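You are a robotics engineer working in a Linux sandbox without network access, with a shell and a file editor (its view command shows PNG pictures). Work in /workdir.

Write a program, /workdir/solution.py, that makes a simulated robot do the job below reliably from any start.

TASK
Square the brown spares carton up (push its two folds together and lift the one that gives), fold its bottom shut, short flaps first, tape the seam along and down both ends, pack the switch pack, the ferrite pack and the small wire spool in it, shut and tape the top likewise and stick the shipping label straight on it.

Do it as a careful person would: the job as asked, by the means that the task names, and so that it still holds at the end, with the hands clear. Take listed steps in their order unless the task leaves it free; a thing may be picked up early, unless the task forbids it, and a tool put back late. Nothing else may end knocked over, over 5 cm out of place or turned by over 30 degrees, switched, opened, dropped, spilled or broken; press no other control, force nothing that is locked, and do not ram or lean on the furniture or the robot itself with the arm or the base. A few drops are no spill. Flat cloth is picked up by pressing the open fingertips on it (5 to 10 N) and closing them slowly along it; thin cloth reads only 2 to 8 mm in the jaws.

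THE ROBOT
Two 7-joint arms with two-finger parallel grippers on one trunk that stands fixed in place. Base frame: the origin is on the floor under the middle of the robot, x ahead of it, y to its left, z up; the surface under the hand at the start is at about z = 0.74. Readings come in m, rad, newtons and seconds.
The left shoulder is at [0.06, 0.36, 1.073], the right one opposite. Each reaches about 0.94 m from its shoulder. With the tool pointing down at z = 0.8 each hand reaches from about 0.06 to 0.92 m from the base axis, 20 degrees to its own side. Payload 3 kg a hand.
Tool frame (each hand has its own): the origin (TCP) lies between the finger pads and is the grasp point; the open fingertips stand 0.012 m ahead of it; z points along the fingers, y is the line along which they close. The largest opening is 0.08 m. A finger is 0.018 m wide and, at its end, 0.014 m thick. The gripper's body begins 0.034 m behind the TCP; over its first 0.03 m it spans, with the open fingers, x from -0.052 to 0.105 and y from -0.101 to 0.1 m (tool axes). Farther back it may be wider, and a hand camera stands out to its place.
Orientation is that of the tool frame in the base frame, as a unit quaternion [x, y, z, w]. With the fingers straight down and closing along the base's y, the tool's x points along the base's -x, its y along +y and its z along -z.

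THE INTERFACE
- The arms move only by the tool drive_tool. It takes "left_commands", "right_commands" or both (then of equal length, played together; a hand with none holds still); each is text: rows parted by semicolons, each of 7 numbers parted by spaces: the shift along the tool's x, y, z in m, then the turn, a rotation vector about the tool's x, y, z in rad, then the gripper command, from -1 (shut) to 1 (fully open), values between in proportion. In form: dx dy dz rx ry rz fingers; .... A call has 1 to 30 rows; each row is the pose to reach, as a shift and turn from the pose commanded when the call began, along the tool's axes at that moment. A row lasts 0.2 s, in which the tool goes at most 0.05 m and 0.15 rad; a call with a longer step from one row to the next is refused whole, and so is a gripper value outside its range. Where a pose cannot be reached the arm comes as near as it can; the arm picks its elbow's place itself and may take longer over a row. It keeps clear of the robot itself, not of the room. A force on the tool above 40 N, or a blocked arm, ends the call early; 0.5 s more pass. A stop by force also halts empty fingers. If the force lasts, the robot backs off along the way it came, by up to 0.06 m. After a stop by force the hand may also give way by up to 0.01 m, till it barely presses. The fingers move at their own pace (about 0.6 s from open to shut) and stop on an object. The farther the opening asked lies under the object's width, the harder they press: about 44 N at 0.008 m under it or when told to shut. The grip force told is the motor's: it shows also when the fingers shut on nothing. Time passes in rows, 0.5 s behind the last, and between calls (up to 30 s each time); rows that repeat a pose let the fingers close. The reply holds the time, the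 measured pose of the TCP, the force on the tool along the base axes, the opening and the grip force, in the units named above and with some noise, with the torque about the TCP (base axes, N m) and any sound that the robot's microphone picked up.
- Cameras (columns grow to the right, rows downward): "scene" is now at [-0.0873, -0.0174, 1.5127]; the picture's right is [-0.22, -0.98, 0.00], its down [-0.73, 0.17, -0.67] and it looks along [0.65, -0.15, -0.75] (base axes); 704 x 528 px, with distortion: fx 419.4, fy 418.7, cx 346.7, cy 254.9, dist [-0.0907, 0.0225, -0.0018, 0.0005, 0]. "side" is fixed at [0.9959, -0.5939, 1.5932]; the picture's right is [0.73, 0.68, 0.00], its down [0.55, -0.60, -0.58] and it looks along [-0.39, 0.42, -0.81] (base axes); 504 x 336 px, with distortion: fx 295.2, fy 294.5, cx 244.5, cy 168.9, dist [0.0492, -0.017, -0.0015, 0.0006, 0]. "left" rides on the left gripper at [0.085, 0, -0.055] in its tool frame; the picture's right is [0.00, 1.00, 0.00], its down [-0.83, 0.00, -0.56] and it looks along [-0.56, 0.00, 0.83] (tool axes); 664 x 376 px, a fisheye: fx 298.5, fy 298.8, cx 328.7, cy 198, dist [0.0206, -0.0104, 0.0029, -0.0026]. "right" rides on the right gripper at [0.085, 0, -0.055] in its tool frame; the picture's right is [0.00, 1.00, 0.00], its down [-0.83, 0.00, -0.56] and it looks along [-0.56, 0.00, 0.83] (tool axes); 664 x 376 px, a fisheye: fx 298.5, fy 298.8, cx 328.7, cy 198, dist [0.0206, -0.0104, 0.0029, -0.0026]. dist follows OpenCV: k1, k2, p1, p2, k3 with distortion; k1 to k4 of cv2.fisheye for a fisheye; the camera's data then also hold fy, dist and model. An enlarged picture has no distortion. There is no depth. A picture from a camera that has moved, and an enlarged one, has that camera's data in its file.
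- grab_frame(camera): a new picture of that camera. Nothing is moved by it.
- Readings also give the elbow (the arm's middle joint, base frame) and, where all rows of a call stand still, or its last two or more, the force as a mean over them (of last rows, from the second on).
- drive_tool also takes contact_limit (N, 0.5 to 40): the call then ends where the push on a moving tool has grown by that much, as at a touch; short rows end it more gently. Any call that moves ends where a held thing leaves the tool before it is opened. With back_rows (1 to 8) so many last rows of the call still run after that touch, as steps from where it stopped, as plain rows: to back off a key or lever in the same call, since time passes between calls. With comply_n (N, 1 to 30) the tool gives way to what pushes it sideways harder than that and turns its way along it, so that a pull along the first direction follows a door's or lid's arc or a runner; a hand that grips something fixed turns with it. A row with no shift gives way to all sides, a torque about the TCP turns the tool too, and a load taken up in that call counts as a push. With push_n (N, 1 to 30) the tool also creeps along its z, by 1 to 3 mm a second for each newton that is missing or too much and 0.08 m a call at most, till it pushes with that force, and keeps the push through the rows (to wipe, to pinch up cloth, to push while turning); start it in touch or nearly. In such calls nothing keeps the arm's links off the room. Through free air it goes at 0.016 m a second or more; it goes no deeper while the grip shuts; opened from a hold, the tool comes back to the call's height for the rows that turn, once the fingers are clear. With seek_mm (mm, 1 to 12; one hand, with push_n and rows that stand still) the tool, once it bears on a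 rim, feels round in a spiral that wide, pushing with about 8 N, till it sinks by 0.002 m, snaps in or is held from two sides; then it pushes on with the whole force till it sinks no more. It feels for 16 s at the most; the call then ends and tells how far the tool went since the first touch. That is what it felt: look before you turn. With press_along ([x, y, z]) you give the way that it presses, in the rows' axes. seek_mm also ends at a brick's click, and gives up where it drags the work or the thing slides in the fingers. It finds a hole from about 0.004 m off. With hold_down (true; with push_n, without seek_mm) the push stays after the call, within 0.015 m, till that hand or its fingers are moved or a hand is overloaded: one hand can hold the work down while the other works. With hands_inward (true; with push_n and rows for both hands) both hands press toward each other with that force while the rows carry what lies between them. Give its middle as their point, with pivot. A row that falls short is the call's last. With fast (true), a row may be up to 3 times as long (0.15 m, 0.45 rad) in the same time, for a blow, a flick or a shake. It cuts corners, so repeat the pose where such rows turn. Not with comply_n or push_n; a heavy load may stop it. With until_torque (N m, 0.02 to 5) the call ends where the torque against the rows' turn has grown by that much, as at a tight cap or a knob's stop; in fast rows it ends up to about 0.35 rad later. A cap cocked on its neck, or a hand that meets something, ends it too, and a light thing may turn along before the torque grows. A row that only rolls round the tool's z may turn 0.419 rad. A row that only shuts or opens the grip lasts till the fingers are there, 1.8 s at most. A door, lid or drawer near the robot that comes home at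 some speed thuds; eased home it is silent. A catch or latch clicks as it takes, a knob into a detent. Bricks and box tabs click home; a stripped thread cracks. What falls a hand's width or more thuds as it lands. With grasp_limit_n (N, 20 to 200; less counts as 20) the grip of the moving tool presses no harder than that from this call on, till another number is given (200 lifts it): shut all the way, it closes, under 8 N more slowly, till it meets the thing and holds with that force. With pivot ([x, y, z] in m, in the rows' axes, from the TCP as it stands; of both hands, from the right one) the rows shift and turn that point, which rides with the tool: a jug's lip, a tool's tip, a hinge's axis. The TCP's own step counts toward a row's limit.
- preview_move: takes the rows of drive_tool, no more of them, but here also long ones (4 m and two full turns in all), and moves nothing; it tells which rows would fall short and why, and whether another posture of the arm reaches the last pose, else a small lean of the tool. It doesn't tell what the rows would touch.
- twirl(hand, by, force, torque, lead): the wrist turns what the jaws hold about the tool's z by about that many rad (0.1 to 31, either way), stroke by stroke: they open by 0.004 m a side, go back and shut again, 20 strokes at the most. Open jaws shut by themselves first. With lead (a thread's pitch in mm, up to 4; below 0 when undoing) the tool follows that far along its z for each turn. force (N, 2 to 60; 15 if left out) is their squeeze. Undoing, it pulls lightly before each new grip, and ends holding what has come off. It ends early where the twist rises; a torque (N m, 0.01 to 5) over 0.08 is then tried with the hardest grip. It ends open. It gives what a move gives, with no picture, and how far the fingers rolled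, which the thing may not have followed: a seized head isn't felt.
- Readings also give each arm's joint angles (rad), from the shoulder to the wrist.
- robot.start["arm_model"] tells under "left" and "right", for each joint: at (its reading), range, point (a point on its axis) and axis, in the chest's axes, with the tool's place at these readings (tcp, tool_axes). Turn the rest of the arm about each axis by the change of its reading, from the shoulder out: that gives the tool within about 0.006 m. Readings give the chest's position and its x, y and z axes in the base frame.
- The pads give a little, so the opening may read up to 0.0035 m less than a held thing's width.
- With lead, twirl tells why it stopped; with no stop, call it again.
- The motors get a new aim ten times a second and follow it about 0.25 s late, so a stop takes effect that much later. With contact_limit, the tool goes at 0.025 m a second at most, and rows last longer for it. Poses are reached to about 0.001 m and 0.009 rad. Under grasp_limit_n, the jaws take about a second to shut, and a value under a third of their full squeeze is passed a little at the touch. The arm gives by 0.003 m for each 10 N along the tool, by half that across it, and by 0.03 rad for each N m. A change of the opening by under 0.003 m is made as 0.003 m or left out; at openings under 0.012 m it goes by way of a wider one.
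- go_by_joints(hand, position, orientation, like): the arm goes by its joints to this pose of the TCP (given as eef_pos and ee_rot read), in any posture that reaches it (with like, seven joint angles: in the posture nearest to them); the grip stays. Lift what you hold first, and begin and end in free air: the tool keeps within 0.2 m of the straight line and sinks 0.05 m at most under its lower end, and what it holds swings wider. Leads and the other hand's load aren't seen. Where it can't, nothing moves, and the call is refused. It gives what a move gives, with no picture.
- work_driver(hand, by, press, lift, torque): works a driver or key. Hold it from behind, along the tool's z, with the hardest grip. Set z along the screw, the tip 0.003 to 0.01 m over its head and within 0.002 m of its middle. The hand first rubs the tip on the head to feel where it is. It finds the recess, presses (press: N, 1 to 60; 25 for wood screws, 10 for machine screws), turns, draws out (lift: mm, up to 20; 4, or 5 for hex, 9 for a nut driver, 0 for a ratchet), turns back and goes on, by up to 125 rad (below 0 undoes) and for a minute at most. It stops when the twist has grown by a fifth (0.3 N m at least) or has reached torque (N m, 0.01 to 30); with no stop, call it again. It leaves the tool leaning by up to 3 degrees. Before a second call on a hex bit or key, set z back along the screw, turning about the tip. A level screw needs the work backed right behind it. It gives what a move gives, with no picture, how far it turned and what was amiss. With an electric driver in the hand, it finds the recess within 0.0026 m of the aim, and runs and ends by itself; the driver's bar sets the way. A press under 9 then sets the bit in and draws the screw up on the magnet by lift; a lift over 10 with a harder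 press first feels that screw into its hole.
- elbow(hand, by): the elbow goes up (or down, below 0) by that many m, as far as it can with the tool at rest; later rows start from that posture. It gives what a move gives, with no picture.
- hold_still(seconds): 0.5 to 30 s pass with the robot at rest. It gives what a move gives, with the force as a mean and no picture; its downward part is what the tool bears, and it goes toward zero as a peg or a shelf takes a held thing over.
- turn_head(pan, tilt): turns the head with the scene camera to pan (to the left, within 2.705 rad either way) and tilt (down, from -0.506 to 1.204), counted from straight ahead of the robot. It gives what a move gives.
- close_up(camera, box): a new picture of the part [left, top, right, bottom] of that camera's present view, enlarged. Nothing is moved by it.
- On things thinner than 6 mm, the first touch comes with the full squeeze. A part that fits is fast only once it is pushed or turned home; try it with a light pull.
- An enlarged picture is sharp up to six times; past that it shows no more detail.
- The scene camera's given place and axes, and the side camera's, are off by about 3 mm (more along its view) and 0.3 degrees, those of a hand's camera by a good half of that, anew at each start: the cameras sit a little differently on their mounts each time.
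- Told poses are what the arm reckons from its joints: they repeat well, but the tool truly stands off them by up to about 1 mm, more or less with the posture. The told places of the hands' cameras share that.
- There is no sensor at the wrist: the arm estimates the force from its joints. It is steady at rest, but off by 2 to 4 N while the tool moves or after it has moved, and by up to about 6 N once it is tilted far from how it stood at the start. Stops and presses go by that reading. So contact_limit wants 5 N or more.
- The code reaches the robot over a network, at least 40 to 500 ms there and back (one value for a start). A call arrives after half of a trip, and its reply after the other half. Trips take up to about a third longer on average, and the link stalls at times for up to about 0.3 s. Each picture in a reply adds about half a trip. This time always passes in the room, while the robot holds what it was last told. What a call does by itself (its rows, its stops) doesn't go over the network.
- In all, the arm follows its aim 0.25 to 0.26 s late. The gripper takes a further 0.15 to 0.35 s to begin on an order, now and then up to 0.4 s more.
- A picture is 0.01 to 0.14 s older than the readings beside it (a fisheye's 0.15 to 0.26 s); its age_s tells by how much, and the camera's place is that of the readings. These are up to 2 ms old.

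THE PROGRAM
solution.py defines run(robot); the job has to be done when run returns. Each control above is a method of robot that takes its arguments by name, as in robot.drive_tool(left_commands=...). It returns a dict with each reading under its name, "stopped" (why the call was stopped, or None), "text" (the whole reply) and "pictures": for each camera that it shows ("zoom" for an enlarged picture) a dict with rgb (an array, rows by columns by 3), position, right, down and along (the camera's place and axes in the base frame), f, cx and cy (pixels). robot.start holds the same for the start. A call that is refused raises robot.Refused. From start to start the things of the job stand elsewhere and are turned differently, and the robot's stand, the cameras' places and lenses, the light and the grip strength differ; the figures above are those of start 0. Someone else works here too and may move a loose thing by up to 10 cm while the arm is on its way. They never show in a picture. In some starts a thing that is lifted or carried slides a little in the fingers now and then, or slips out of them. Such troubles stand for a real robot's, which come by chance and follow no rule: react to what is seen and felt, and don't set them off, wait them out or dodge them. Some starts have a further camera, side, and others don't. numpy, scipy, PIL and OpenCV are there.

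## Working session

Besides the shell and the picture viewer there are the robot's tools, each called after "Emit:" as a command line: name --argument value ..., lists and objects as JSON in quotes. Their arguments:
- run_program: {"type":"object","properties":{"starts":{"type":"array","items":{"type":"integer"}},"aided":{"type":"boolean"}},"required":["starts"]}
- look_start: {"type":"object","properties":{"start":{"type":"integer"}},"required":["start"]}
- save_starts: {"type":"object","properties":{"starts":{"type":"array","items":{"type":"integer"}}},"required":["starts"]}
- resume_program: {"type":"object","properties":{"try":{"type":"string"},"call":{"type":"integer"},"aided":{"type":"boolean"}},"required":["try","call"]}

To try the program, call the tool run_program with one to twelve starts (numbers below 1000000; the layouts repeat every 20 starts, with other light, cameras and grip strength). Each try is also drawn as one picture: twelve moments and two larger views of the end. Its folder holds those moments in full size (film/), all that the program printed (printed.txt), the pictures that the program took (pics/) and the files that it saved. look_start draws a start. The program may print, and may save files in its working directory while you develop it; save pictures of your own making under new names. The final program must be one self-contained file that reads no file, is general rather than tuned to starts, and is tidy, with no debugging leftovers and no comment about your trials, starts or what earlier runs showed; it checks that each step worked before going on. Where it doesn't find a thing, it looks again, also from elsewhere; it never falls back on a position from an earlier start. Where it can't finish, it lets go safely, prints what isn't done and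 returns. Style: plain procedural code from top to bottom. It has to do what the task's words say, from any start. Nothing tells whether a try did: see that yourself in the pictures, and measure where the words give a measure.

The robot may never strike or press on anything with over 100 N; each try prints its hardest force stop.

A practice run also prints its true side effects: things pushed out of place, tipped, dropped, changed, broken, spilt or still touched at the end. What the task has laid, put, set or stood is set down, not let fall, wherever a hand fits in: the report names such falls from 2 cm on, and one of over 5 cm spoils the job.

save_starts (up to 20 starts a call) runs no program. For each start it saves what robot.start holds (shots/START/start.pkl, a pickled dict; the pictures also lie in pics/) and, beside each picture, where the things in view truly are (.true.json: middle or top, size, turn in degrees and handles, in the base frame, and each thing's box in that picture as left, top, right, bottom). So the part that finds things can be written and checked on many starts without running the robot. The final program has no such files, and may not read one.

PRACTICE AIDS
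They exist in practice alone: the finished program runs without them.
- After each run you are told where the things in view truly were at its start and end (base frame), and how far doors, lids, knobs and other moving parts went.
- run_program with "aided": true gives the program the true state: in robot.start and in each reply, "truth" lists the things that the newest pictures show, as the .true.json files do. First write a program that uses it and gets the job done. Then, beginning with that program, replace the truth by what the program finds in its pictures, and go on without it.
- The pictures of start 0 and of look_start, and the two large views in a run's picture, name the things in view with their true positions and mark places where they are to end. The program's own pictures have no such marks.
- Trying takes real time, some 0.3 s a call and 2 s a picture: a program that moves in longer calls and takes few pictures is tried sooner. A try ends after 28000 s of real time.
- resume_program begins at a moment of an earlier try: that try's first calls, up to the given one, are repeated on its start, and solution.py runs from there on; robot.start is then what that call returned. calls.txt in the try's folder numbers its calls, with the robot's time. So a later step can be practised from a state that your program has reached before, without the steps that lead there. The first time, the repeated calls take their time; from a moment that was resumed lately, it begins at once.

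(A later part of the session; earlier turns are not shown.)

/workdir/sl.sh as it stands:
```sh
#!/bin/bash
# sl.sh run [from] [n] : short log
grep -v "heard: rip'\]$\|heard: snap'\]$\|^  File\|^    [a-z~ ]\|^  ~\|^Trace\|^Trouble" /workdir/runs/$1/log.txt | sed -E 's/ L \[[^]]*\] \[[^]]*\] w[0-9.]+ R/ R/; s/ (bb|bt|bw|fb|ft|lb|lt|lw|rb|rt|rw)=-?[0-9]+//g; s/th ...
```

```bash
cd /workdir; sed -n 421,845p dev/p3_job.py
```

```text
        return {'right': [gun_flat('tape gun')] + swinging(*(up(gun_flat(place), box['top'] + 0.04) for place in ('tape gun', 'gun home')), long_way)}

    onward = way(*easiest(way, [(0,), (1,)]))['right'][1:]
    take_gun(lambda: gun_flat('tape gun'), onward, 'tape gun', 200)
    move('right', *onward, step=0.03)
    put_gun_back()


def turn_gun_over():
    """Lifts the gun by the end of its handle, so that it swings down between the jaws, and lays it down the other way."""
    form, heading = lies['tape gun'], rot(Z, room['gun home'][2]) @ X
    roll = 0.42 * form['lie'][0] * (form['lie'][0] != 180)
    end = handle_end('gun home', FLAT_GUN)[0] + (0.035 if roll else 0.014) * Z

    def laying(angle, tilt, lift=0.0):
        s, c = sincos(angle)
        return end + 0.33 * (1 - s) * heading + (0.29 * c + (s - 1) * (end[2] - TABLE) + lift) * Z, lean(heading, tilt, -heading)

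    def way(long_way):
        start = handle_end('tape gun', form)
        return {'right': [start] + swinging(up(start, 0.35), laying(30, 0, 0.11), long_way) + [laying(0, 58, 0.06)]
                + [laying(angle, np.interp(angle, [20, 90], [58, 20])) for angle in range(0, 91, 10)]
                + [(end, rot(heading, roll) @ laying(90, 20)[1])]}

    onward = way(*easiest(way, [(0,), (1,)]))['right'][1:]
    take_gun(lambda: handle_end('tape gun', form), onward, 'handle', 20)
    move('right', onward[0], step=0.02)
    note('gun hangs')
    move('right', *onward[1:8], step=0.03)
    note('gun swung')
    move('right', *onward[8:], step=0.018)
    note('gun laid')
    release('right', 0.7)
    move('right', back(aim('right'), 0.06), up(back(aim('right'), 0.06), 0.08), step=0.02)
    room['tape gun'], lies['tape gun'] = room['gun home'], FLAT_GUN


def gun_way_out():
    """The shift after which the fallen gun lies beside the carton, well on the table and within the hand's reach."""
    roll, home = (vec(*room[place][:2], TABLE) for place in ('tape gun', 'gun home'))
    point, axes = gun_flat('tape gun') if lies['tape gun'] is FLAT_GUN else handle_end('tape gun', lies['tape gun'])
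    across, points = box['axes'][:, 1], obstacles()
    if (roll - box['foot']) @ across > -0.14:
        return across * ((box['foot'] - roll) @ across - 0.2)
    toward = (home - 0.06 * X - (roll + point) / 2) * vec(1, 1, 0)
    for length in np.arange(0, np.linalg.norm(toward), 0.01):
        place = point + length * unit(toward)
        if (not crowding((place, axes), points) and (place - box['foot']) @ across < -0.14 and place[0] > room['start'][0] - 0.13
                and np.linalg.norm(place[:2] - (0.06, -0.36)) < 0.74):
            return (length + 0.02) * unit(toward) * (length > 0)
    return toward * (np.linalg.norm(toward) > 0.03)


def recover_gun():
    """Finds the gun where it has fallen, and lays it back as it lay."""
    state['gun grasp'] = gun_grasp(-0.009, 5)
    middle = vec(*(room['gun home'][:2] + box['foot'][:2]) / 2, 0, 0)
    for _ in range(7):
        clear_away(*HANDS)
        find('tape gun', [(form, middle) for form in FORMS['tape gun']], 0.4, range(-180, 180, 10))
        if gun_is_home():
            del room['gun home']
        elif gun_way_out().any():
            draw_clear('tape gun', 'right', 0.108 if lies['tape gun']['lie'][0] % 180 else 0.058, gun_way_out())
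        elif lies['tape gun'] is FLAT_GUN:
            carry_gun_home()
        else:
            turn_gun_over()
        if 'gun home' not in room:
            return
    raise RuntimeError('the tape gun is not back in its place')


# ---------------------------------------------------------------- taping

def roll_on_wall(end, tilt, stations):
    """Rolls on an end wall; at each station it tries the heights, pressing in ever more, till the tape is heard to come."""
    move('right', gun_at(end * (END + 0.009), stations[0][0], tilt), step=0.01)
    free, gap = force('right'), -0.001
    for heights in stations:
        state['heard'] = ''
        for height in heights:
            move('right', gun_at(end * (END + gap), height, tilt), step=0.007)
            note('roll %.3f %.4f %.1f %s' % (height, gap, end * (force('right') - free) @ box['axes'][:, 0], state['heard']), False)
            if 'rip' in state['heard']:
                break
            gap = max(gap - 0.0015, -0.014)
    return height, gap


def lay_tape():
    """Sticks the tape up the far end wall, along the seam and down the near wall, and cuts it."""
    def on_top(u, height=SKIN + 0.012):
        return gun_at(u, height, np.interp(u, [-0.1, 0, 0.1], [30, 0, -3]))

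    def roll_on_top(places):
        height = roller_place()[1]
        move('right', *[on_top(u, height) for u in places], step=0.006, push_n=9, press_along=downward('right'))

    state['gun grasp'] = gun_grasp(-0.009, 5)
    upright = [up(gun_flat('tape gun'), 0.2), gun_at(0.6 - box['foot'][0], 0.07, 0, -0.12), gun_at(END + 0.012, 0.04, -3)]
    onward = [gun_at(END, -0.04, -3), on_top(0.1), on_top(0), on_top(-0.1), gun_at(-END - 0.01, 0, 52), gun_at(-END, -0.04, 52),
              gun_at(-END - 0.02, -0.04, 38), gun_at(-END - 0.02, 0.05, 38), gun_at(0.55 - box['foot'][0], 0.07, 0, -0.12)]
    take_gun(lambda: gun_flat('tape gun'), upright + onward + upright[:1], 'tape gun', 200)
    move('right', *upright, step=0.03)
    check(see_gun_in_hand() < 0.008, 'the tape gun has slid in the jaws')
    bear_down('left', 19)
    note('gun upright')
    move('right', gun_at(END + 0.012, 0.02, -3))
    _, gap = roll_on_wall(1, -3, [[-0.043] * 7, [-0.028] * 3, [-0.01] * 3])
    move('right', gun_at(END + gap, 0.026, -3), on_top(0.1, 0.026), on_top(0.1, 0.016), step=0.008)
    play({'right': [aim('right')] * 12}, push_n=9, press_along=downward('right'))
    note('pressed %.4f %s' % (roller_place()[1], force('right')), False)
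    roll_on_top([0.05])
    move('left', up(aim('left'), 0.015), step=0.008)
    move('left', holder(-0.04, 0.06, 0.015), holder(-0.04, 0.06, 0.002), step=0.015)
    bear_down('left', 19)
    roll_on_top(np.linspace(0.04, -0.1, 15))
    note('along %.4f' % roller_place()[1])
    move('right', gun_at(-0.108, roller_place()[1], 35), gun_at(-END - 0.004, 0.017, 45), gun_at(-END - 0.009, 0, 52), step=0.008)
    height, gap = roll_on_wall(-1, 52, [[-0.01] * 9, [-0.026] * 3, [-0.032, -0.036, -0.039, -0.042, -0.045, -0.048]])
    state['heard'] = ''
    for tilt in (46, 42, 38, 34, 30):
        move('right', gun_at(-END - gap - 0.001, height, tilt), step=0.005)
        note('cut %d %s' % (tilt, state['heard']), False)
        if 'snap' in state['heard']:
            break
    move('right', gun_at(-END - 0.015, height, tilt), step=0.008, slack=0.02)
    note('taped')
    see_gun_in_hand()


def shut():
    """Folds the upper flaps shut, short ones first, and tapes them."""
    others = [[0, 0, -54, -54], [48, 48, -54, -54], [48, 48, 0, -54], [88, 88, 49, -54], [88, 88, 49, 49], [88] * 4]
    if 'gun home' in room:
        see_standing(others=others)
        recover_gun()
    if state['try']:
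        see_standing(others=others)
        if min(box['flaps']) > 80 and tape_is_whole():
            return
    box['top'] = box['rim'] + FLAP
    if max(box['flaps'][2:]) < 20 and min(box['flaps'][:2]) < 38:
        spread_long_flaps()
        crease_short_flaps()
    fold_long_flaps()
    lay_tape()
    put_gun_back()
    move('left', up(aim('left'), 0.02))
    check(tape_is_whole(), 'the tape has a gap')


# ---------------------------------------------------------------- turning it over and packing

def turn_over():
    """Rolls the carton upright between the fingertips of both hands, with a new hold half way."""
    def at(hand, angle, height, lift, gap):
        out = SIDE[hand] * Y
        axes = lean(out, 78.001 + 24 * angle / 180)
        edge = np.sign(-axes[:, 0] @ out) * 0.0088
        point = vec(-0.04, 0, height - TALL / 2) + out * (HALF_WIDTH + SKIN + gap) - axes @ vec(edge, 0, 0.012)
        point += edge * unit(axes[:, 0] - out * (axes[:, 0] @ out))
        s, c = sincos(angle)
        middle = (abs(s) * (HALF_LENGTH + SKIN) + abs(c) * TALL / 2 + lift) * Z
        return placed((rot(Y, angle) @ point + middle, rot(Y, angle) @ axes))

    if box['rim'] == HIGH_RIM:
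        if state['try']:
            see_standing()
        high, low, squeeze = 0.15, 0.088, -0.003
        first = together(at, *[(angle, high, 0.015, squeeze) for angle in range(0, 91, 10)])
        second = together(at, *[(angle, low, 0.015, squeeze) for angle in range(90, 181, 10)])
        leaving = together(at, (180, low, 0, 0.01), (180, low, 0.03, 0.04), (180, low, 0.15, 0.06))
        bring(joined(together(at, (0, high, 0.1, 0.05), (0, high, 0, 0.04)), first, second, leaving), {'left': 1, 'right': 1})
        go(together(at, (0, high, 0, 0.04), (0, high, 0, 0.012)), step=0.03)
        go(together(at, (0, high, 0, squeeze)), step=0.005)
        note('squeezed')
        go(first, step=0.025)
        go(together(at, (90, high, -0.001, squeeze)), step=0.006)
        note('on end')
        go(together(at, (90, high, 0, 0.008), (90, low, 0, 0.008)), step=0.012)
        go(together(at, (90, low, 0, squeeze)), step=0.005)
        go(second, step=0.025)
        go(together(at, (180, low, -0.001, squeeze)), step=0.006)
        box.update(rim=LOW_RIM, top=TALL, shear=180 - box['shear'], flaps=[0] * 4)
        go(leaving, step=0.02, slack=0.1)
    see_standing()
    spread_long_flaps()


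GOODS = ('switch pack', 'ferrite pack', 'small wire spool')


def grasp_of(name, turn, leaning):
    """The pose that takes a thing from above, tipped sideways if that lifts the hand's body over the label feeder."""
    x, y, own = room[name]
    point, points = vec(x, y, TABLE + lies[name]['size'][2] + (0.002 if 'pack' in name else -0.002)), obstacles()
    return min(((point, lean(rot(Z, own + turn) @ X, leaning) @ rot(X, tip)) for tip in (0, 12, -12)), key=lambda pose: crowding(pose, points))


def way_out(pose):
    """The least shift over the table after which the feeder and the carton leave the hand room in that pose."""
    points = obstacles()
    for length, direction in itertools.product(np.arange(0, 0.2, 0.01), range(0, 360, 30)):
        by = length * rot(Z, direction) @ X
        if not crowding(shifted(pose, by), points) and (pose[0] + by)[0] >= min(pose[0][0], room['start'][0] - 0.11):
            break
    return by


def slot_for(name):
    """A pack goes to the emptier end of the carton, the spool onto a pack that lies flat."""
    packs = [(not flat, along) for other, (along, flat) in box['goods'].items() if 'pack' in other]
    if 'pack' not in name:
        return min(packs, key=lambda pack: pack[0])[1]
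    return -0.051 if packs and packs[0][1] > 0 else 0.052


def find_goods(name):
    x, y, _ = room['start']
    if 'shipping label' not in room:
        find('shipping label', [(FORMS['shipping label'][0], vec(x + 0.1, y + 0.33, 0))], 0.2, range(-45, 46, 15))
    if state['try']:
        find(name, [(form, vec(x, y + 0.18, 0)) for form in FORMS[name]], 0.34, range(0, 180, 15))
    else:
        find(name, [(form, vec(x, y + 0.26, 0)) for form in FORMS[name][:2]], 0.22, range(0, 180, 15))


def pack(name):
    """Takes a thing from the table and sets it down in the carton, unless it has fallen in already."""
    def inside(leaning):
        return placed((vec(along, 0, height + leaning / 3000), lean(-np.sign(along) * X, leaning)))

    def way(turn, leaning):
        grasp, above = grasp_of(name, turn, leaning), up(inside(leaning), 0.21 - height)
        turning = (up(grasp, 0.18)[0], found[turn, leaning][1]), above
        return [up(grasp, 0.12), grasp, up(grasp, 0.16), mix(*turning, 0.5), above, inside(leaning)]

    def cost(hand, turn, leaning):
        return (plan({hand: way(turn, leaning)}, alone=True)[0] + 0.3 * (hand == 'right') + leaning / 50
                + 30 * np.linalg.norm(way_out(found[turn, leaning])))

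    if state['try']:
        see_standing()
        if see_inside(name) is not None:
            box['goods'][name] = see_inside(name), False
            return
    find_goods(name)
    along, height = slot_for(name), 0.068 if 'pack' in name else 0.073
    turns = range(0, 360, 60 if lies[name] is FORMS['small wire spool'][0] else 180)
    found = {choice: grasp_of(name, *choice) for choice in itertools.product(turns, (0, 15) if along > 0 else (0,))}
    hand, turn, leaning = min(((hand, *choice) for hand in HANDS for choice in found), key=lambda option: cost(*option))
    clear_away(OTHER[hand])
    opening = (lies[name]['size'][1] + 0.016) / 0.04 - 1
    bring({hand: way(turn, leaning)}, {hand: opening})
    see_near(name, hand)
    by = way_out(grasp_of(name, turn, leaning))
    if np.linalg.norm(by) > 0.005:
        draw_clear(name, hand, lies[name]['size'][2], by + 0.015 * unit(by))
        bring({hand: way(turn, leaning)}, {hand: opening})
    hover(name, hand, lambda: grasp_of(name, turn, leaning))
    poses, size = way(turn, leaning), lies[name]['size']
    check(np.linalg.norm(way_out(poses[1])) < 0.015, 'the hand has no room at the %s' % name)
    move(hand, up(poses[1], 0.025), step=0.02)
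    come_to(hand, poses[1])
    take_hold(hand, name, size[1] - 0.006, size[1] + 0.003, 20)
    note('gripped')
    move(hand, up(poses[1], 0.02), step=0.01)
    move(hand, *poses[2:5])
    move(hand, up(poses[5], 0.05), step=0.03)
    move(hand, poses[5], contact_limit=12)
    note('inside')
    check(pose_of(hand)[0][2] < poses[5][0][2] + 0.022, 'the %s does not go down into the carton' % name)
    release(hand, opening)
    move(hand, poses[4])
    see_standing()
    check(see_inside(name) is not None, 'the %s does not show in the carton' % name)
    box['goods'][name] = along, size[2] < 0.04


# ---------------------------------------------------------------- labelling

LABEL_LANE = 0.037  # from the seam to the middle of the left flap


def label_pinch(origin, axes, along, height, pitch):
    """The pose with the fingertips at that place of a label's own axes, pointing along it and down by pitch."""
    hand_axes = axes @ rot(Y, pitch - 90) @ lean(Y, state['label lean'])
    return origin + axes @ vec(along, 0, height) - 0.012 * hand_axes[:, 2], hand_axes


def on_feeder(*values):
    x, y, turn = room['shipping label']
    return label_pinch(vec(x, y, TABLE + 0.075), rot(Z, turn), *values)


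def on_carton(*values):
    return label_pinch(on_box(0, LABEL_LANE, LOW_RIM + SKIN), box['axes'], *values)


def lay_label():
    """Peels the label off the feeder by its free end, lays it on from its far end, and holds it down to free the fingers."""
    def way(leaning):
        state['label lean'] = leaning
        return {'left': [on_feeder(-0.06, 0.12, 50), on_feeder(-0.06, 0.009, 38), on_feeder(-0.033, 0.009, 38),
                         on_feeder(-0.024, 0.04, 45), on_feeder(-0.024, 0.14, 55), on_carton(0.002, 0.11, 60),
                         on_carton(-0.028, 0.024, 55), on_carton(-0.076, 0.08, 55)],
                'right': [back(holding, 0.16)] * 6 + [holding] * 2}

    axes = rot(Z, 30) @ lean(-Y, 31) @ rot(X, 3)
    holding = placed((vec(0.03, LABEL_LANE - 0.012, LOW_RIM + SKIN) - axes @ vec(0.008, 0.047, 0.012), axes))
    leaning, = easiest(way, [(0,), (20,), (-20,)])
    bring(way(leaning), {'left': 0, 'right': 1})
    values, match, _ = look_for([(lies['shipping label'], room['shipping label'])], vec(0.02, 0.02, 10), ['left'], 0.11, range(-45, 46, 9), 0.66)
    check(match > 0.58 or state['try'], 'the label does not show on the feeder')
    if match > 0.58:
        room['shipping label'] = values
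        poses = way(leaning)['left']
        move('left', up(poses[1], 0.04), poses[1], step=0.03)
        move('left', poses[2], step=0.01)
        set_grips({'left': -1}, grasp_limit_n=20)
        note('label pinched')
        move('left', poses[3], up(poses[3], 0.03), step=0.008)
    poses = way(leaning)['left']
    move('left', *poses[4:6], grip=-1, step=0.03)
    note('label over carton', zoom=True)
    move('left', on_carton(0.002, 0.08, 60), step=0.015)
    move('left', on_carton(0.002, 0.072, 60), on_carton(-0.012, 0.055, 60), on_carton(-0.024, 0.036, 58), poses[6], step=0.005)
    move('right', up(holding, 0.012), step=0.02)
    move('right', up(holding, 0.001), step=0.004)
    bear_down('right', 7)
    note('label held', zoom=True)
    set_grips({'left': -0.5})
    move('left', on_carton(-0.066, 0.03, 55), step=0.005)
    note('label freed', zoom=True)
    move('left', poses[7], step=0.02)
    move('right', up(holding, 0.012), back(holding, 0.1), step=0.02)


def see_stuck_label():
    """Looks down on the shut carton; gives the label's place and turn if it lies on top."""
    see_standing(doubt=(3, 2, 2, 2, 2))
    guess = np.r_[on_box(0, LABEL_LANE, 0)[:2], bearing(box['axes'][:, 0])]
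    values, match, _ = look_for([(FORMS['stuck label'][0], guess)], vec(0.02, 0.02, 10), HANDS, 0.06, range(-30, 31, 10), 0.7)
    return values if match > 0.5 else None


def stick_label():
    """Lays the label on the top and presses it down all over, from its middle outward."""
    def dabs(hand, height):
        middle, across = vec(*label[:2], height), rot(Z, label[2]) @ Y
        return [up((middle + off * across, lean(SIDE[hand] * across)), lift)
                for off in (0.026, 0.009, -0.009, -0.026) for lift in (0.008, 0.008, 0.004, 0.0015, 0, 0, 0, 0.008, 0.008)]

    label = see_stuck_label() if state['try'] else None
    if label is None:
        lay_label()
        label = see_stuck_label()
        check(label is not None, 'the label does not show on the carton')
    height = TABLE + LOW_RIM + SKIN + 0.012
    hand = min(HANDS, key=lambda hand: plan({hand: dabs(hand, height)[::9]}, alone=True)[0])
    first = dabs(hand, height)[0]
    clear_away(OTHER[hand])
    bring({hand: [up(first, 0.03), first]}, {hand: -1})
    move(hand, up(first, -0.005), step=0.008)
    play({hand: [aim(hand)] * 10}, push_n=6)
    height = aim(hand)[0][2] - 0.0015
    for opening in (-1, -0.125, 0.75):
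        move(hand, dabs(hand, height)[0], grip=opening, step=0.008)
        play({hand: dabs(hand, height)[:18]})
        note('smoothed')
        play({hand: dabs(hand, height)[18:]})
    label = see_stuck_label()
    check(label is not None and abs(wrap(label[2] - bearing(box['axes'][:, 0]), 180)) < 8, 'the label is not straight')


# ---------------------------------------------------------------- the job

def let_go():
    """Lays down what the hands still hold, frees them and takes them out of the way."""
    call('hold_still', seconds=1)
    state['aim'] = {hand: pose_of(hand) for hand in HANDS}
    for hand in ('right', 'left'):
        name, source, width = state['held'].get(hand, (None, None, 0))
        if name and reading(hand, 'width') > 0.75 * width:
            if name == 'tape gun':
                put_gun_back()
                continue
            move(hand, aloft(aim(hand)), aloft(source), up(source, 0.03), step=0.03, slack=0.1)
            move(hand, source, contact_limit=8)
        release(hand, min(1, (reading(hand, 'width') + 0.016) / 0.04 - 1))
        move(hand, up(back(aim(hand), 0.05), 0.01), step=0.015, slack=0.1)
    box['top'] = max(box['top'], (box['rim'] + FLAP) * (box['top'] > 0.05))
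    clear_away(*HANDS)


def attempt(step, *arguments):
    """Runs a step, and after a trouble frees the hands and runs it anew; tells whether it has worked."""
    for state['try'] in range(5):
        try:
            if state['try']:
                let_go()
            step(*arguments)
            return True
        except (RuntimeError, ValueError) as trouble:
            note('TROUBLE %s' % trouble)
            print('Trouble: %s.' % trouble)
    return False


STEPS = [('finding the carton and the tape gun', survey), ('squaring the carton up', set_up),
         ('shutting and taping the bottom', shut), ('turning the carton over', turn_over),
         *[('packing the ' + name, pack, name) for name in GOODS],
         ('shutting and taping the top', shut), ('sticking the label on', stick_label)]


def run(robot):
    state.update(robot=robot, reply=robot.start, heard='', held={}, grip=dict.fromkeys(HANDS, 1))
    state.update(aim={hand: pose_of(hand) for hand in HANDS}, limits=np.array(robot.start['arm_model']['left']['range']))
    for number, (_, *step) in enumerate(STEPS):
        if not attempt(*step):
            print('Not done: %s.' % '; '.join(what for what, *_ in STEPS[number:]))
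            break
    attempt(let_go)
```

```bash
cd /workdir; cat dev/dbg.py; cat dev/aided.py; cat dev/r1.py; cat dev/t51.py; cat dev/ed.py; mkdir -p dev/old/v087; cp dev/p1_motion.py dev/p2_vision.py dev/p3_job.py dev/old/v087/
```

```text
# ---- dev only: logging and resuming
import pickle, time
np.set_printoptions(precision=4, suppress=True, linewidth=170)
_print=print
def print(*a,**k):
    if D.get('dry'): return _print(*a,**k)
    with open('log.txt','a') as f: _print(*a,**k,file=f)
RESUME=None; D={'n':0,'log':{},'T':{}}
_call=call
def form_name(f):
    if f is LYING: return ('lying',0)
    if f is STANDING: return ('standing',0)
    return [(n,i) for n in FORMS for i,g in enumerate(FORMS[n]) if g is f][0]
def keep():
    D['log'][D['n']]=pickle.dumps(({k:v for k,v in state.items() if k not in('robot','reply','pictures')},room,box,{n:form_name(f) for n,f in lies.items()}))
    if not D.get('dry'): pickle.dump((D['n'],D['log'][D['n']]),open('states2.pkl','ab'))
def call(name,**k):
    keep()
    r=_call(name,**k); D['n']+=1; keep()
    if name!='grab_frame': D['T']={}
    D['T'].update({t['name']:t for t in r.get('truth',[])})
    extra=[l[:250] for l in r['text'].split('\n') if l and not l.startswith(('clock','left_','right_','chest','head pan','stops so far')) and 'as much as was asked' not in l and 'joints allow' not in l]
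    if extra and name not in('grab_frame','close_up'): print('   >>#%d'%D['n'],extra)
    if not D.get('dry'): open('joints.txt','a').write(repr((D['n'],name,state['reply']['clock'],state['reply']['left_joint angles'],state['reply']['right_joint angles']))+'\n')
    return r
_plan=plan
def plan(goals,alone=False):
    r=_plan(goals,alone)
    if not alone:
        import inspect; who=inspect.stack()[2].function; e=inspect.stack()[1].function=='easiest'
        if not e: D.setdefault('costs',[]).append((who,r[0],sum(v is not None for v in r[1].values())))
        if r[0]>0.3 or e: print('  plan%s %s %.2f'%('?'*e,who,r[0]),'' if e else {h[0]:None if q is None else q.round(2) for h,q in r[1].items() if h in goals})
    return r
def note(tag,look=True,zoom=False):
    r=state['reply']; s=''
    if tag.startswith('TROUBLE'):
        import traceback; print('  '+' < '.join('%s:%d'%(f.name,f.lineno) for f in traceback.extract_tb(__import__('sys').exc_info()[2])[::-1] if f.name not in('check','play','go','move','attempt','g'))); _print(tag[:110],'#%d'%D['n'])
    if not look and not tag.startswith(('smoothed',)): return print('  #%d'%D['n'],tag)
    if look and not D.get('dry'):
        g=call('grab_frame',camera='scene'); T={t['name']:t for t in g.get('truth',[])}; c=T.get('brown spares carton')
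        s=str(c and (c['centre'],c['yaw'],c['tilt']))+' '+' '.join('%s=%.0f'%(''.join(w[0] for w in n[20:].replace(' flap','').split()),t['now']) for n,t in sorted(T.items()) if 'now' in t and 'carton' in n)
        if 'gun' in tag: g=T.get('red tape gun'); s='GUN %s'%(g and (g['centre'],g['yaw'],g['tilt'],g['handles']),)
        if zoom: shot('side' if 'side' in D['cams'] else 'scene',on_box(0.05,0,box['rim']),60)
    f=lambda h:'%s %s w%.4f'%(np.array(r[h+'_eef_pos']),np.array(r[h+'_ft_force']),r[h+'_width'])
    print('#%d %s t=%.0f L'%(D['n'],tag,r['clock']),f('left'),'R',f('right'),s)
def shot(cam,P,half):
    pic=call('grab_frame',camera=cam)['pictures'][cam]; u,v=proj(pic,P)[0]; H,W=pic['rgb'].shape[:2]
    return call('close_up',camera=cam,box=[int(max(0,u-half)),int(max(0,v-half)),int(min(W,u+half)),int(min(H,v+half))])
def begin(robot):
    global RESUME
    if isinstance(RESUME,list):
        def off(c):
            for l in open('/workdir/runs/%s/joints.txt'%c[0]):
                n,_,t,a,b=eval(l)
                if n==c[1]: return abs(t-robot.start['clock'])*0.01+abs(np.array(a+b)-np.r_[robot.start['left_joint angles'],robot.start['right_joint angles']]).sum()
            return 99
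        RESUME=min(RESUME,key=off); print('RESUME',RESUME)
    state.update(robot=robot,reply=robot.start,heard='',held={},limits=np.array(LIMITS)); state['try']=0
    state['aim']={h:pose_of(h) for h in HANDS}; state['grip']={h:1 for h in HANDS}; D['cams']=list(robot.start['pictures']) if 'pictures' in robot.start else []
    if RESUME:
        import os
        d='/workdir/runs/%s/'%RESUME[0]; D['n']=RESUME[1]; st={}
        if os.path.exists(d+'states2.pkl'):
            f=open(d+'states2.pkl','rb')
            try:
                while 1: n,v=pickle.load(f); st[n]=v
            except EOFError: pass
        else: st=pickle.load(open(d+'states.pkl','rb'))
        for n in sorted(st):
            if n<RESUME[1]: pickle.dump((n,st[n]),open('states2.pkl','ab'))
        a,b,c,*l=pickle.loads(st[RESUME[1]]); state.update(a); room.update(b); box.update(c); state['held']={h:(v+(0.022,))[:3] for h,v in state['held'].items()}
        for n,(k,i) in (l[0] if l else {}).items(): lies[n]=LYING if k=='lying' else STANDING if k=='standing' else FORMS[k][i]
        for n in ('tape gun','gun home'):
            if len(room.get(n,()))==3: room[n]=vec(*(room[n][:2]+(rot(Z,room[n][2])@ROLL)[:2]),room[n][2],0)
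        if not l:
            room['start']=vec(*room['start'][:2],TABLE); box['goods']={}; lies.update({n:FORMS[n][0] for n in FORMS if n in room}); lies['carton']=LYING
LIMITS=[[-2.86234, 2.86234], [-1.72788, 1.72788], [-2.86234, 2.86234], [0.10472, 3.03687], [-2.86234, 2.86234], [-0.57596, 3.12414], [-3.64774, 2.07694]]

def true_values(form):
    T=D['T']; C='brown spares carton'; n=form_name(form)[0]
    try:
        if form is LYING: c=T[C]; return vec(*c['centre'][:2],c['yaw']+90,T[C+' left wall']['now'])
        if form is STANDING:
            w=T.get(C+' left wall') or T[C+' right wall']; sh=w['now']; c=T[C]; e='bottom' if box['rim']>0.1 else 'top'
            yaw=bearing(box['axes'][:,0]); yaw+=wrap(c['yaw']-yaw,180); s,k=sincos(sh if e=='bottom' else 180-sh)
            o=vec(*c['centre'])+rot(Z,yaw)@vec(0.075*k,0.075*s+SKIN,0)
            return vec(*o[:2],yaw,sh if e=='bottom' else 180-sh,*[T.get('%s %s %s flap'%(C,w,e),{}).get('now',np.nan) for w in (('left','right') if e=='bottom' else ('right','left'))+('back','front')])
        t=T['red '+n if 'gun' in n else 'shipping label' if 'label' in n else n]
        if 'gun' in n:
            v=vec(0,0,t['yaw'],0); o,a=gun_frame(v,*form['lie']); return vec(*(vec(*t['centre'])-o)[:2],t['yaw'],0)
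        return vec(*t['centre'][:2],t['yaw']+90*('label' in n))
    except KeyError: return None
def trace(pictures,fits):
    values,match,form=fits[-1]; n,i=form_name(form); t=true_values(form); s=''
    if t is not None:
        e=values-t; e[:2]*=1000; e[2]=0 if 'spool' in n else wrap(e[2],180); s='ERR '+' '.join('%.1f'%v for v in e)
    rest=' '.join('%s%d:%.2f'%(form_name(f)[0][0],form_name(f)[1],q) for _,q,f in fits[-2:-4:-1])
    print('  see#%d %s/%d %s q%.2f'%(D['n'],n,i,''.join(p['name'][0] for p in pictures),match),'(%.3f %.3f)'%tuple(values[:2]),' '.join('%.0f'%v for v in values[2:]),s,'['+rest+']' if rest else '')
    D.setdefault('looks',[]).append(dict(n=D['n'],name=n,form=i,cams=[p['name'] for p in pictures],pos=[p['position'] for p in pictures],values=values,match=match,truth=t,rim=box.get('rim'),T=D['T'],box=dict(box)))
    pickle.dump(D['looks'],open('looks.pkl','wb'))


# ---- dev only
def proj(pic,P):
    P=np.atleast_2d(P)-pic['position']
    c=np.stack([P@pic['right'],P@pic['down'],P@pic['along']],-1)
    fx=pic['f']; fy=pic.get('fy',fx); d=pic.get('dist')
    if pic.get('model')=='fisheye':
        r=np.hypot(c[...,0],c[...,1])+1e-12; t=np.arctan2(r,c[...,2])
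        td=t*(1+d[0]*t**2+d[1]*t**4+d[2]*t**6+d[3]*t**8)
        x,y=c[...,0]/r*td,c[...,1]/r*td
    else:
        x,y=c[...,0]/c[...,2],c[...,1]/c[...,2]
        if d is not None:
            r2=x*x+y*y; k=1+d[0]*r2+d[1]*r2**2+d[4]*r2**3
            x,y=x*k+2*d[2]*x*y+d[3]*(r2+2*x*x), y*k+d[2]*(r2+2*y*y)+2*d[3]*x*y
    return np.stack([pic['cx']+fx*x,pic['cy']+fy*y],-1)


def logged(f):
    def g(*a):
        print('== %s %s #%d t=%.0f'%(f.__name__,a[0] if a and isinstance(a[0],str) else '',D['n'],state['reply']['clock'])); return f(*a)
    g.__name__=f.__name__; return g
for _n in 'make_room push_folds stand_up square_up spread_long_flaps crease_short_flaps fold_long_flaps lay_tape put_gun_back recover_gun turn_gun_over carry_gun_home let_go lay_label draw_clear'.split(): globals()[_n]=logged(globals()[_n])
FIRST,LAST=0,99
def before(): pass
def run(robot):
    begin(robot)
    try:
        before()
        for i,(what,f,*a) in list(enumerate(STEPS))[FIRST:LAST]:
            print('STEP',i,what,'#%d'%D['n'])
            if not attempt(f,*a): _print('GAVE UP at',i,what); break
        attempt(let_go); note('end')
    except Exception as e:
        import traceback; print(traceback.format_exc()[-900:]); _print('CRASH',repr(e)[:200]); note('fail')
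from t43 import *
np.set_printoptions(precision=1,suppress=True,linewidth=170)
ns['keep']=lambda:0; ns['trace']=lambda *a:0; ns['note']=lambda *a,**k:0
def setup(run,c):
    st=states(run); s,room,box,l=pickle.loads(st[c]); ns['box'].update(box); ns['room'].update(room)
    J={}
    for l in open('/workdir/runs/%s/joints.txt'%run):
        n,name,t,a,b=eval(l); J[n]=(a,b)
    rep={}
    for h,q in zip(('left','right'),J[c]):
        T=ns['link_frames'](h,np.array(q)[None])[0,7]; rep.update({h+'_joint angles':q,h+'_eef_pos':T[:3,3],h+'_ee_rot':ns['Rotation'].from_matrix(T[:3,:3]).as_quat(),h+'_width':0.08})
    ns['state']['reply']=rep
if __name__=='__main__':
  for d in sorted(glob.glob('/workdir/runs/087_*')):
    run=os.path.basename(d); LK=pickle.load(open(d+'/looks.pkl','rb')); out=[]
    for l in LK:
        if l['name']=='standing' and l['cams']==['left','right','scene'] and l['pos'][0][2]>1.1 and l['pos'][1][2]<l['pos'][0][2]-0.08 and min(l['values'][4:])>70:
            c=l['n']; setup(run,c-3); ns['box']['flaps']=[90]*4
            ns['picture_of']=lambda cam: dict(pic(picfor(run,c-1,0)),name=cam)
            P=ns['pictures_of']('right'); v,q=ns['fit'](ns['STANDING'],P,ns['box_values'](),vec(.02,.02,5,3,2,2,4,4)); t=l['truth']
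            e=lambda v:'%.1f %.1f %.1f'%(*(v-t)[:2]*1000,(v-t)[2]) if t is not None else '-'
            out.append('%.2f>%.2f (%s > %s)'%(l['match'],q,e(l['values']),e(v)))
    print(run[-3:],' | '.join(out[:4]))
  run='087_start103'; setup(run,366); p=pic(picfor(run,367,0)); point,axes=ns['pose_of']('right'); middles=np.array([(x,0,-0.022) for x in np.arange(0.01,0.07,0.002)])
  print(np.exp(ns['tint_at'](p,ns['WHITE']/1.2,middles[:,None]@axes.T+point)[:,0])); print(ns['tint_at'](p,ns['RED'],middles[:,None]@axes.T+point)[:,0])
def sub(p,*pairs):
    p='/workdir/dev/'+{1:'p1_motion.py',2:'p2_vision.py',3:'p3_job.py'}.get(p,p); s=open(p).read()
    for a,b in pairs:
        assert s.count(a)==1,(s.count(a),a); s=s.replace(a,b)
    open(p,'w').write(s)
def swap(p,start,end,new):
    p='/workdir/dev/'+{1:'p1_motion.py',2:'p2_vision.py',3:'p3_job.py'}.get(p,p); s=open(p).read()
    a=s.index(start); b=s.index(end,a) if end else len(s); open(p,'w').write(s[:a]+new+s[b:])
```

```bash
cd /workdir; cat dev/dry2.py; ./sl.sh 087_start118 | grep -n -E "roll|cut|taped|tape " | head -70
```

```text
# kinematic dry run of the whole job over the saved layouts
import sys,pickle,numpy as np,json,glob,time,inspect
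from util import starttruth
def load(files=('p1_motion.py','p2_vision.py','p3_job.py','aided.py','dbg.py','r1.py')):
    ns={}; exec('\n'.join(open('/workdir/dev/'+f).read() for f in files),ns); ns['D']['dry']=1; return ns
SKIP=('drive_tool','call','play','go','move','<lambda>','set_grips','bear_down','rise','bring','easiest','come_to','release','take_hold','g')
def caller():
    f=sys._getframe(2); n=[]
    while f: n.append(f.f_code.co_name); f=f.f_back
    return [x for x in n if x not in SKIP][0][:9]+('/b' if 'bring' in n else '')
class Fake:
    Refused=KeyboardInterrupt
    def __init__(s,ns,i):
        s.ns=ns; s.start=pickle.load(open(f'/workdir/shots/{i}/start.pkl','rb')); s.t=0; s.log=[]; s.jumps=0
        s.q={h:np.array(s.start[h+'_joint angles'])[None] for h in ns['HANDS']}; s.cmd={h:s.pose(h) for h in s.q}
    def pose(s,h): T=s.ns['link_frames'](h,s.q[h])[0,7]; return T[:3,3],T[:3,:3]
    def reply(s):
        r={'text':'','stopped':None,'clock':s.t}
        for h in s.q:
            p,R=s.cmd[h]; r.update({h+'_eef_pos':list(p),h+'_ee_rot':list(s.ns['Rotation'].from_matrix(R).as_quat()),h+'_ft_force':[0,0,0],h+'_width':0.003,h+'_grip_force':0,h+'_joint angles':list(s.q[h][0])})
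        return r
    def drive_tool(s,**k):
        ns=s.ns; rows={h:np.array([[float(v) for v in r.split()] for r in k[h+'_commands'].split(';')]) for h in s.q if h+'_commands' in k}; c0=dict(s.cmd); lim=ns['state']['limits']; who=caller()
        for r in rows.values():
            d=np.diff(np.r_[np.zeros((1,7)),r],axis=0); assert np.linalg.norm(d[:,:3],axis=1).max()<0.05,who
        for i in range(len(r)):
            for h,r in rows.items():
                p,R=c0[h]; prev=s.cmd[h][1]; s.cmd[h]=(p+R@r[i,:3],R@ns['Rotation'].from_rotvec(r[i,3:6]).as_matrix())
                assert np.linalg.norm(ns['turn_between'](prev,s.cmd[h][1]))<0.15,who
                q0=s.q[h]; s.q[h],e=ns['reach'](h,s.q[h],s.cmd[h],4); m=np.minimum(s.q[h]-lim[:,0],lim[:,1]-s.q[h])[0]; m[3]=min(m[3],s.q[h][0,3]-0.6)
                a,b=[ns['arm_balls'](x,s.q[x])[0] for x in s.q]; B=ns['BALLS'][:,4]; gap=(np.linalg.norm(a[:,None]-b,axis=-1)-B-B[:,None]).min()
                L=abs(ns['BALLS'][:,0]-3.5)<2; rg=(ns['room_gap']((a if h=='left' else b)[L])-B[L]).min()
                s.log.append((who,h,m.min(),m.argmin()+1,e[0],gap,rg,abs(s.q[h]-q0).max()))
        s.t+=0.2*len(r)+0.9; return s.reply()
    def go_by_joints(s,hand,position,orientation,like):
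        s.cmd[hand]=(np.array(position),s.ns['Rotation'].from_quat(orientation).as_matrix()); s.q[hand]=s.ns['reach'](hand,np.array(like)[None],s.cmd[hand],8)[0]; s.t+=4; s.jumps+=1; return s.reply()
    def hold_still(s,**k): return s.reply()
    turn_head=hold_still
def one(i,verbose=False,last=99,extra=None):
    ns=load(); f=Fake(ns,i); T=starttruth(i); vec=ns['vec']; box,room=ns['box'],ns['room']
    if not verbose: ns['print']=lambda *a:0
    ns['note']=lambda *a,**k:0; ns['begin'](f); c=T['brown spares carton']
    T.setdefault('red tape gun',{'centre':[c['centre'][0]+0.03,c['centre'][1]-0.39,0.769],'yaw':0})
    def find(name,choices,*a):
        t=T['brown spares carton'] if name=='carton' else T.get(name) or T['red '+name]
        room[name]=vec(*t['centre'][:2],t['yaw']+90,2) if name=='carton' else vec(t['centre'][0]+0.037,t['centre'][1]+0.009,t['yaw'],0) if 'gun' in name else vec(*t['centre'][:2],t['yaw']+90*('label' in name)); ns['lies'][name]=choices[0][0]
    def look_for(choices,*a):
        form,g=choices[0]; g=np.array(g,float)
        return g,1,form
    def roll(end,tilt,st):
        for x in st: ns['move']('right',ns['gun_at'](end*(ns['END']-0.004),x[-1],tilt),step=0.007); f.t+=3
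        return x[-1],-0.004
    sl=ns['slide']
    def slide(hand,pose,opening,by):
        sl(hand,pose,opening,by)
        if pose[0][2]<0.77: box['foot']=box['foot']+by
    def check(ok,t):
        if not ok and 'jaws' not in t: print('CHECK',t)
    tw=ns['tape_is_whole']
    ns.update(find=find,look_for=look_for,see_handle=lambda:(-0.008,float(__import__('os').environ.get('TILT',5))),roll_on_wall=roll,slide=slide,check=check,see_inside=lambda n:0,tint_at=lambda p,c,P:np.zeros(P.shape[:-1])+[0,1,1,0])
    ns['state']['pictures']=[0,0]
    for what,step,*a in ns['STEPS'][:last]: step(*a)
    ns['let_go']()
    if extra: extra(ns,f)
    bad={}
    for who,h,m,j,e,gap,rg,dq in f.log:
        for on,key,v,fn in ((m<0.1,h[0]+str(j),m,min),(e>0.002,'miss'+h[0],e,max),(gap<0.025,'gap',gap,min),(rg<0.005,'room'+h[0],rg,min),(dq>0.55,'dq'+h[0],dq,max)):
            if on: k=who+':'+key; bad[k]=fn(bad.get(k,v),v)
    print(i,c['centre'][:2],'t=%.0f'%f.t,' '.join('%s=%.1f%s'%(w[:9],c,'*'*n) for w,c,n in ns['D']['costs'] if c>0.7 and w!='g'),'jumps',f.jumps,'\n    ',' '.join('%s=%.3f'%kv for kv in bad.items()),flush=True)
if __name__=='__main__':
    for i in sys.argv[1:]: one(int(i),len(sys.argv)==2)
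1:STEP 0 finding the carton and the tape gun #0
3: see#2 tape gun/0 s q0.84 (0.712 -0.631) 5 0 ERR 2.7 5.0 -0.4 0.0 [t0:0.82]
40:== lay_tape #117 t=237
41: see#121 tape gun/0 r q0.92 (0.711 -0.634) 5 0 ERR 2.3 2.0 0.3 0.0 [t1:0.46 t2:0.23]
42: see#123 tape gun/0 r q0.86 (0.712 -0.633) 5 0 ERR 3.2 2.4 0.4 0.0 [t3:0.51 t1:0.35]
45: #134 roll -0.043 -0.0010 3.5 heard: rip
46: #135 roll -0.028 -0.0010 3.2 
47: #136 roll -0.028 -0.0025 4.4 heard: rip
48: #137 roll -0.010 -0.0025 4.2 
49: #138 roll -0.010 -0.0040 5.3 heard: rip
54: #150 roll -0.010 -0.0010 0.5 
55: #151 roll -0.010 -0.0025 0.5 
56: #152 roll -0.010 -0.0040 1.7 
57: #153 roll -0.010 -0.0055 3.8 heard: rip
58: #154 roll -0.026 -0.0055 13.0 
59: #155 roll -0.026 -0.0070 14.3 
60: #156 roll -0.026 -0.0085 13.7 
61: #157 roll -0.032 -0.0100 12.6 
62: #158 roll -0.036 -0.0115 13.6 
63: #159 roll -0.039 -0.0130 0.8 
64: #160 roll -0.042 -0.0140 0.4 
65: #161 roll -0.045 -0.0140 0.3 
66: #162 roll -0.048 -0.0140 0.3 
67: #163 cut 46 
68: #164 cut 42 
69: #165 cut 38 
70: #166 cut 34 
71: #167 cut 30 
72:#169 taped t=331 R [ 0.3465 -0.3177 1.0279] [-1.7 -0.2 -2.7] w0.0223 ([0.585, -0.328, 0.862], 20.0, 90)
75: see#178 tape gun/0 r q0.94 (0.711 -0.632) 6 0 ERR 1.4 2.4 0.2 0.0 [t1:0.43 t3:0.33]
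78: #192 tape 54 57 58 58 54 50 43 38 35 34 27 67 1 4 / 42 28 30 30 29 28 27 24 23 16 13 66 63 62
80:#193 TROUBLE the tape has a gap t=369 R [ 0.6946 -0.2429 0.9766] [-1.1 1.3 0.4] w0.0800 ([0.587, -0.333, 0.861], 20.0, 90)
```

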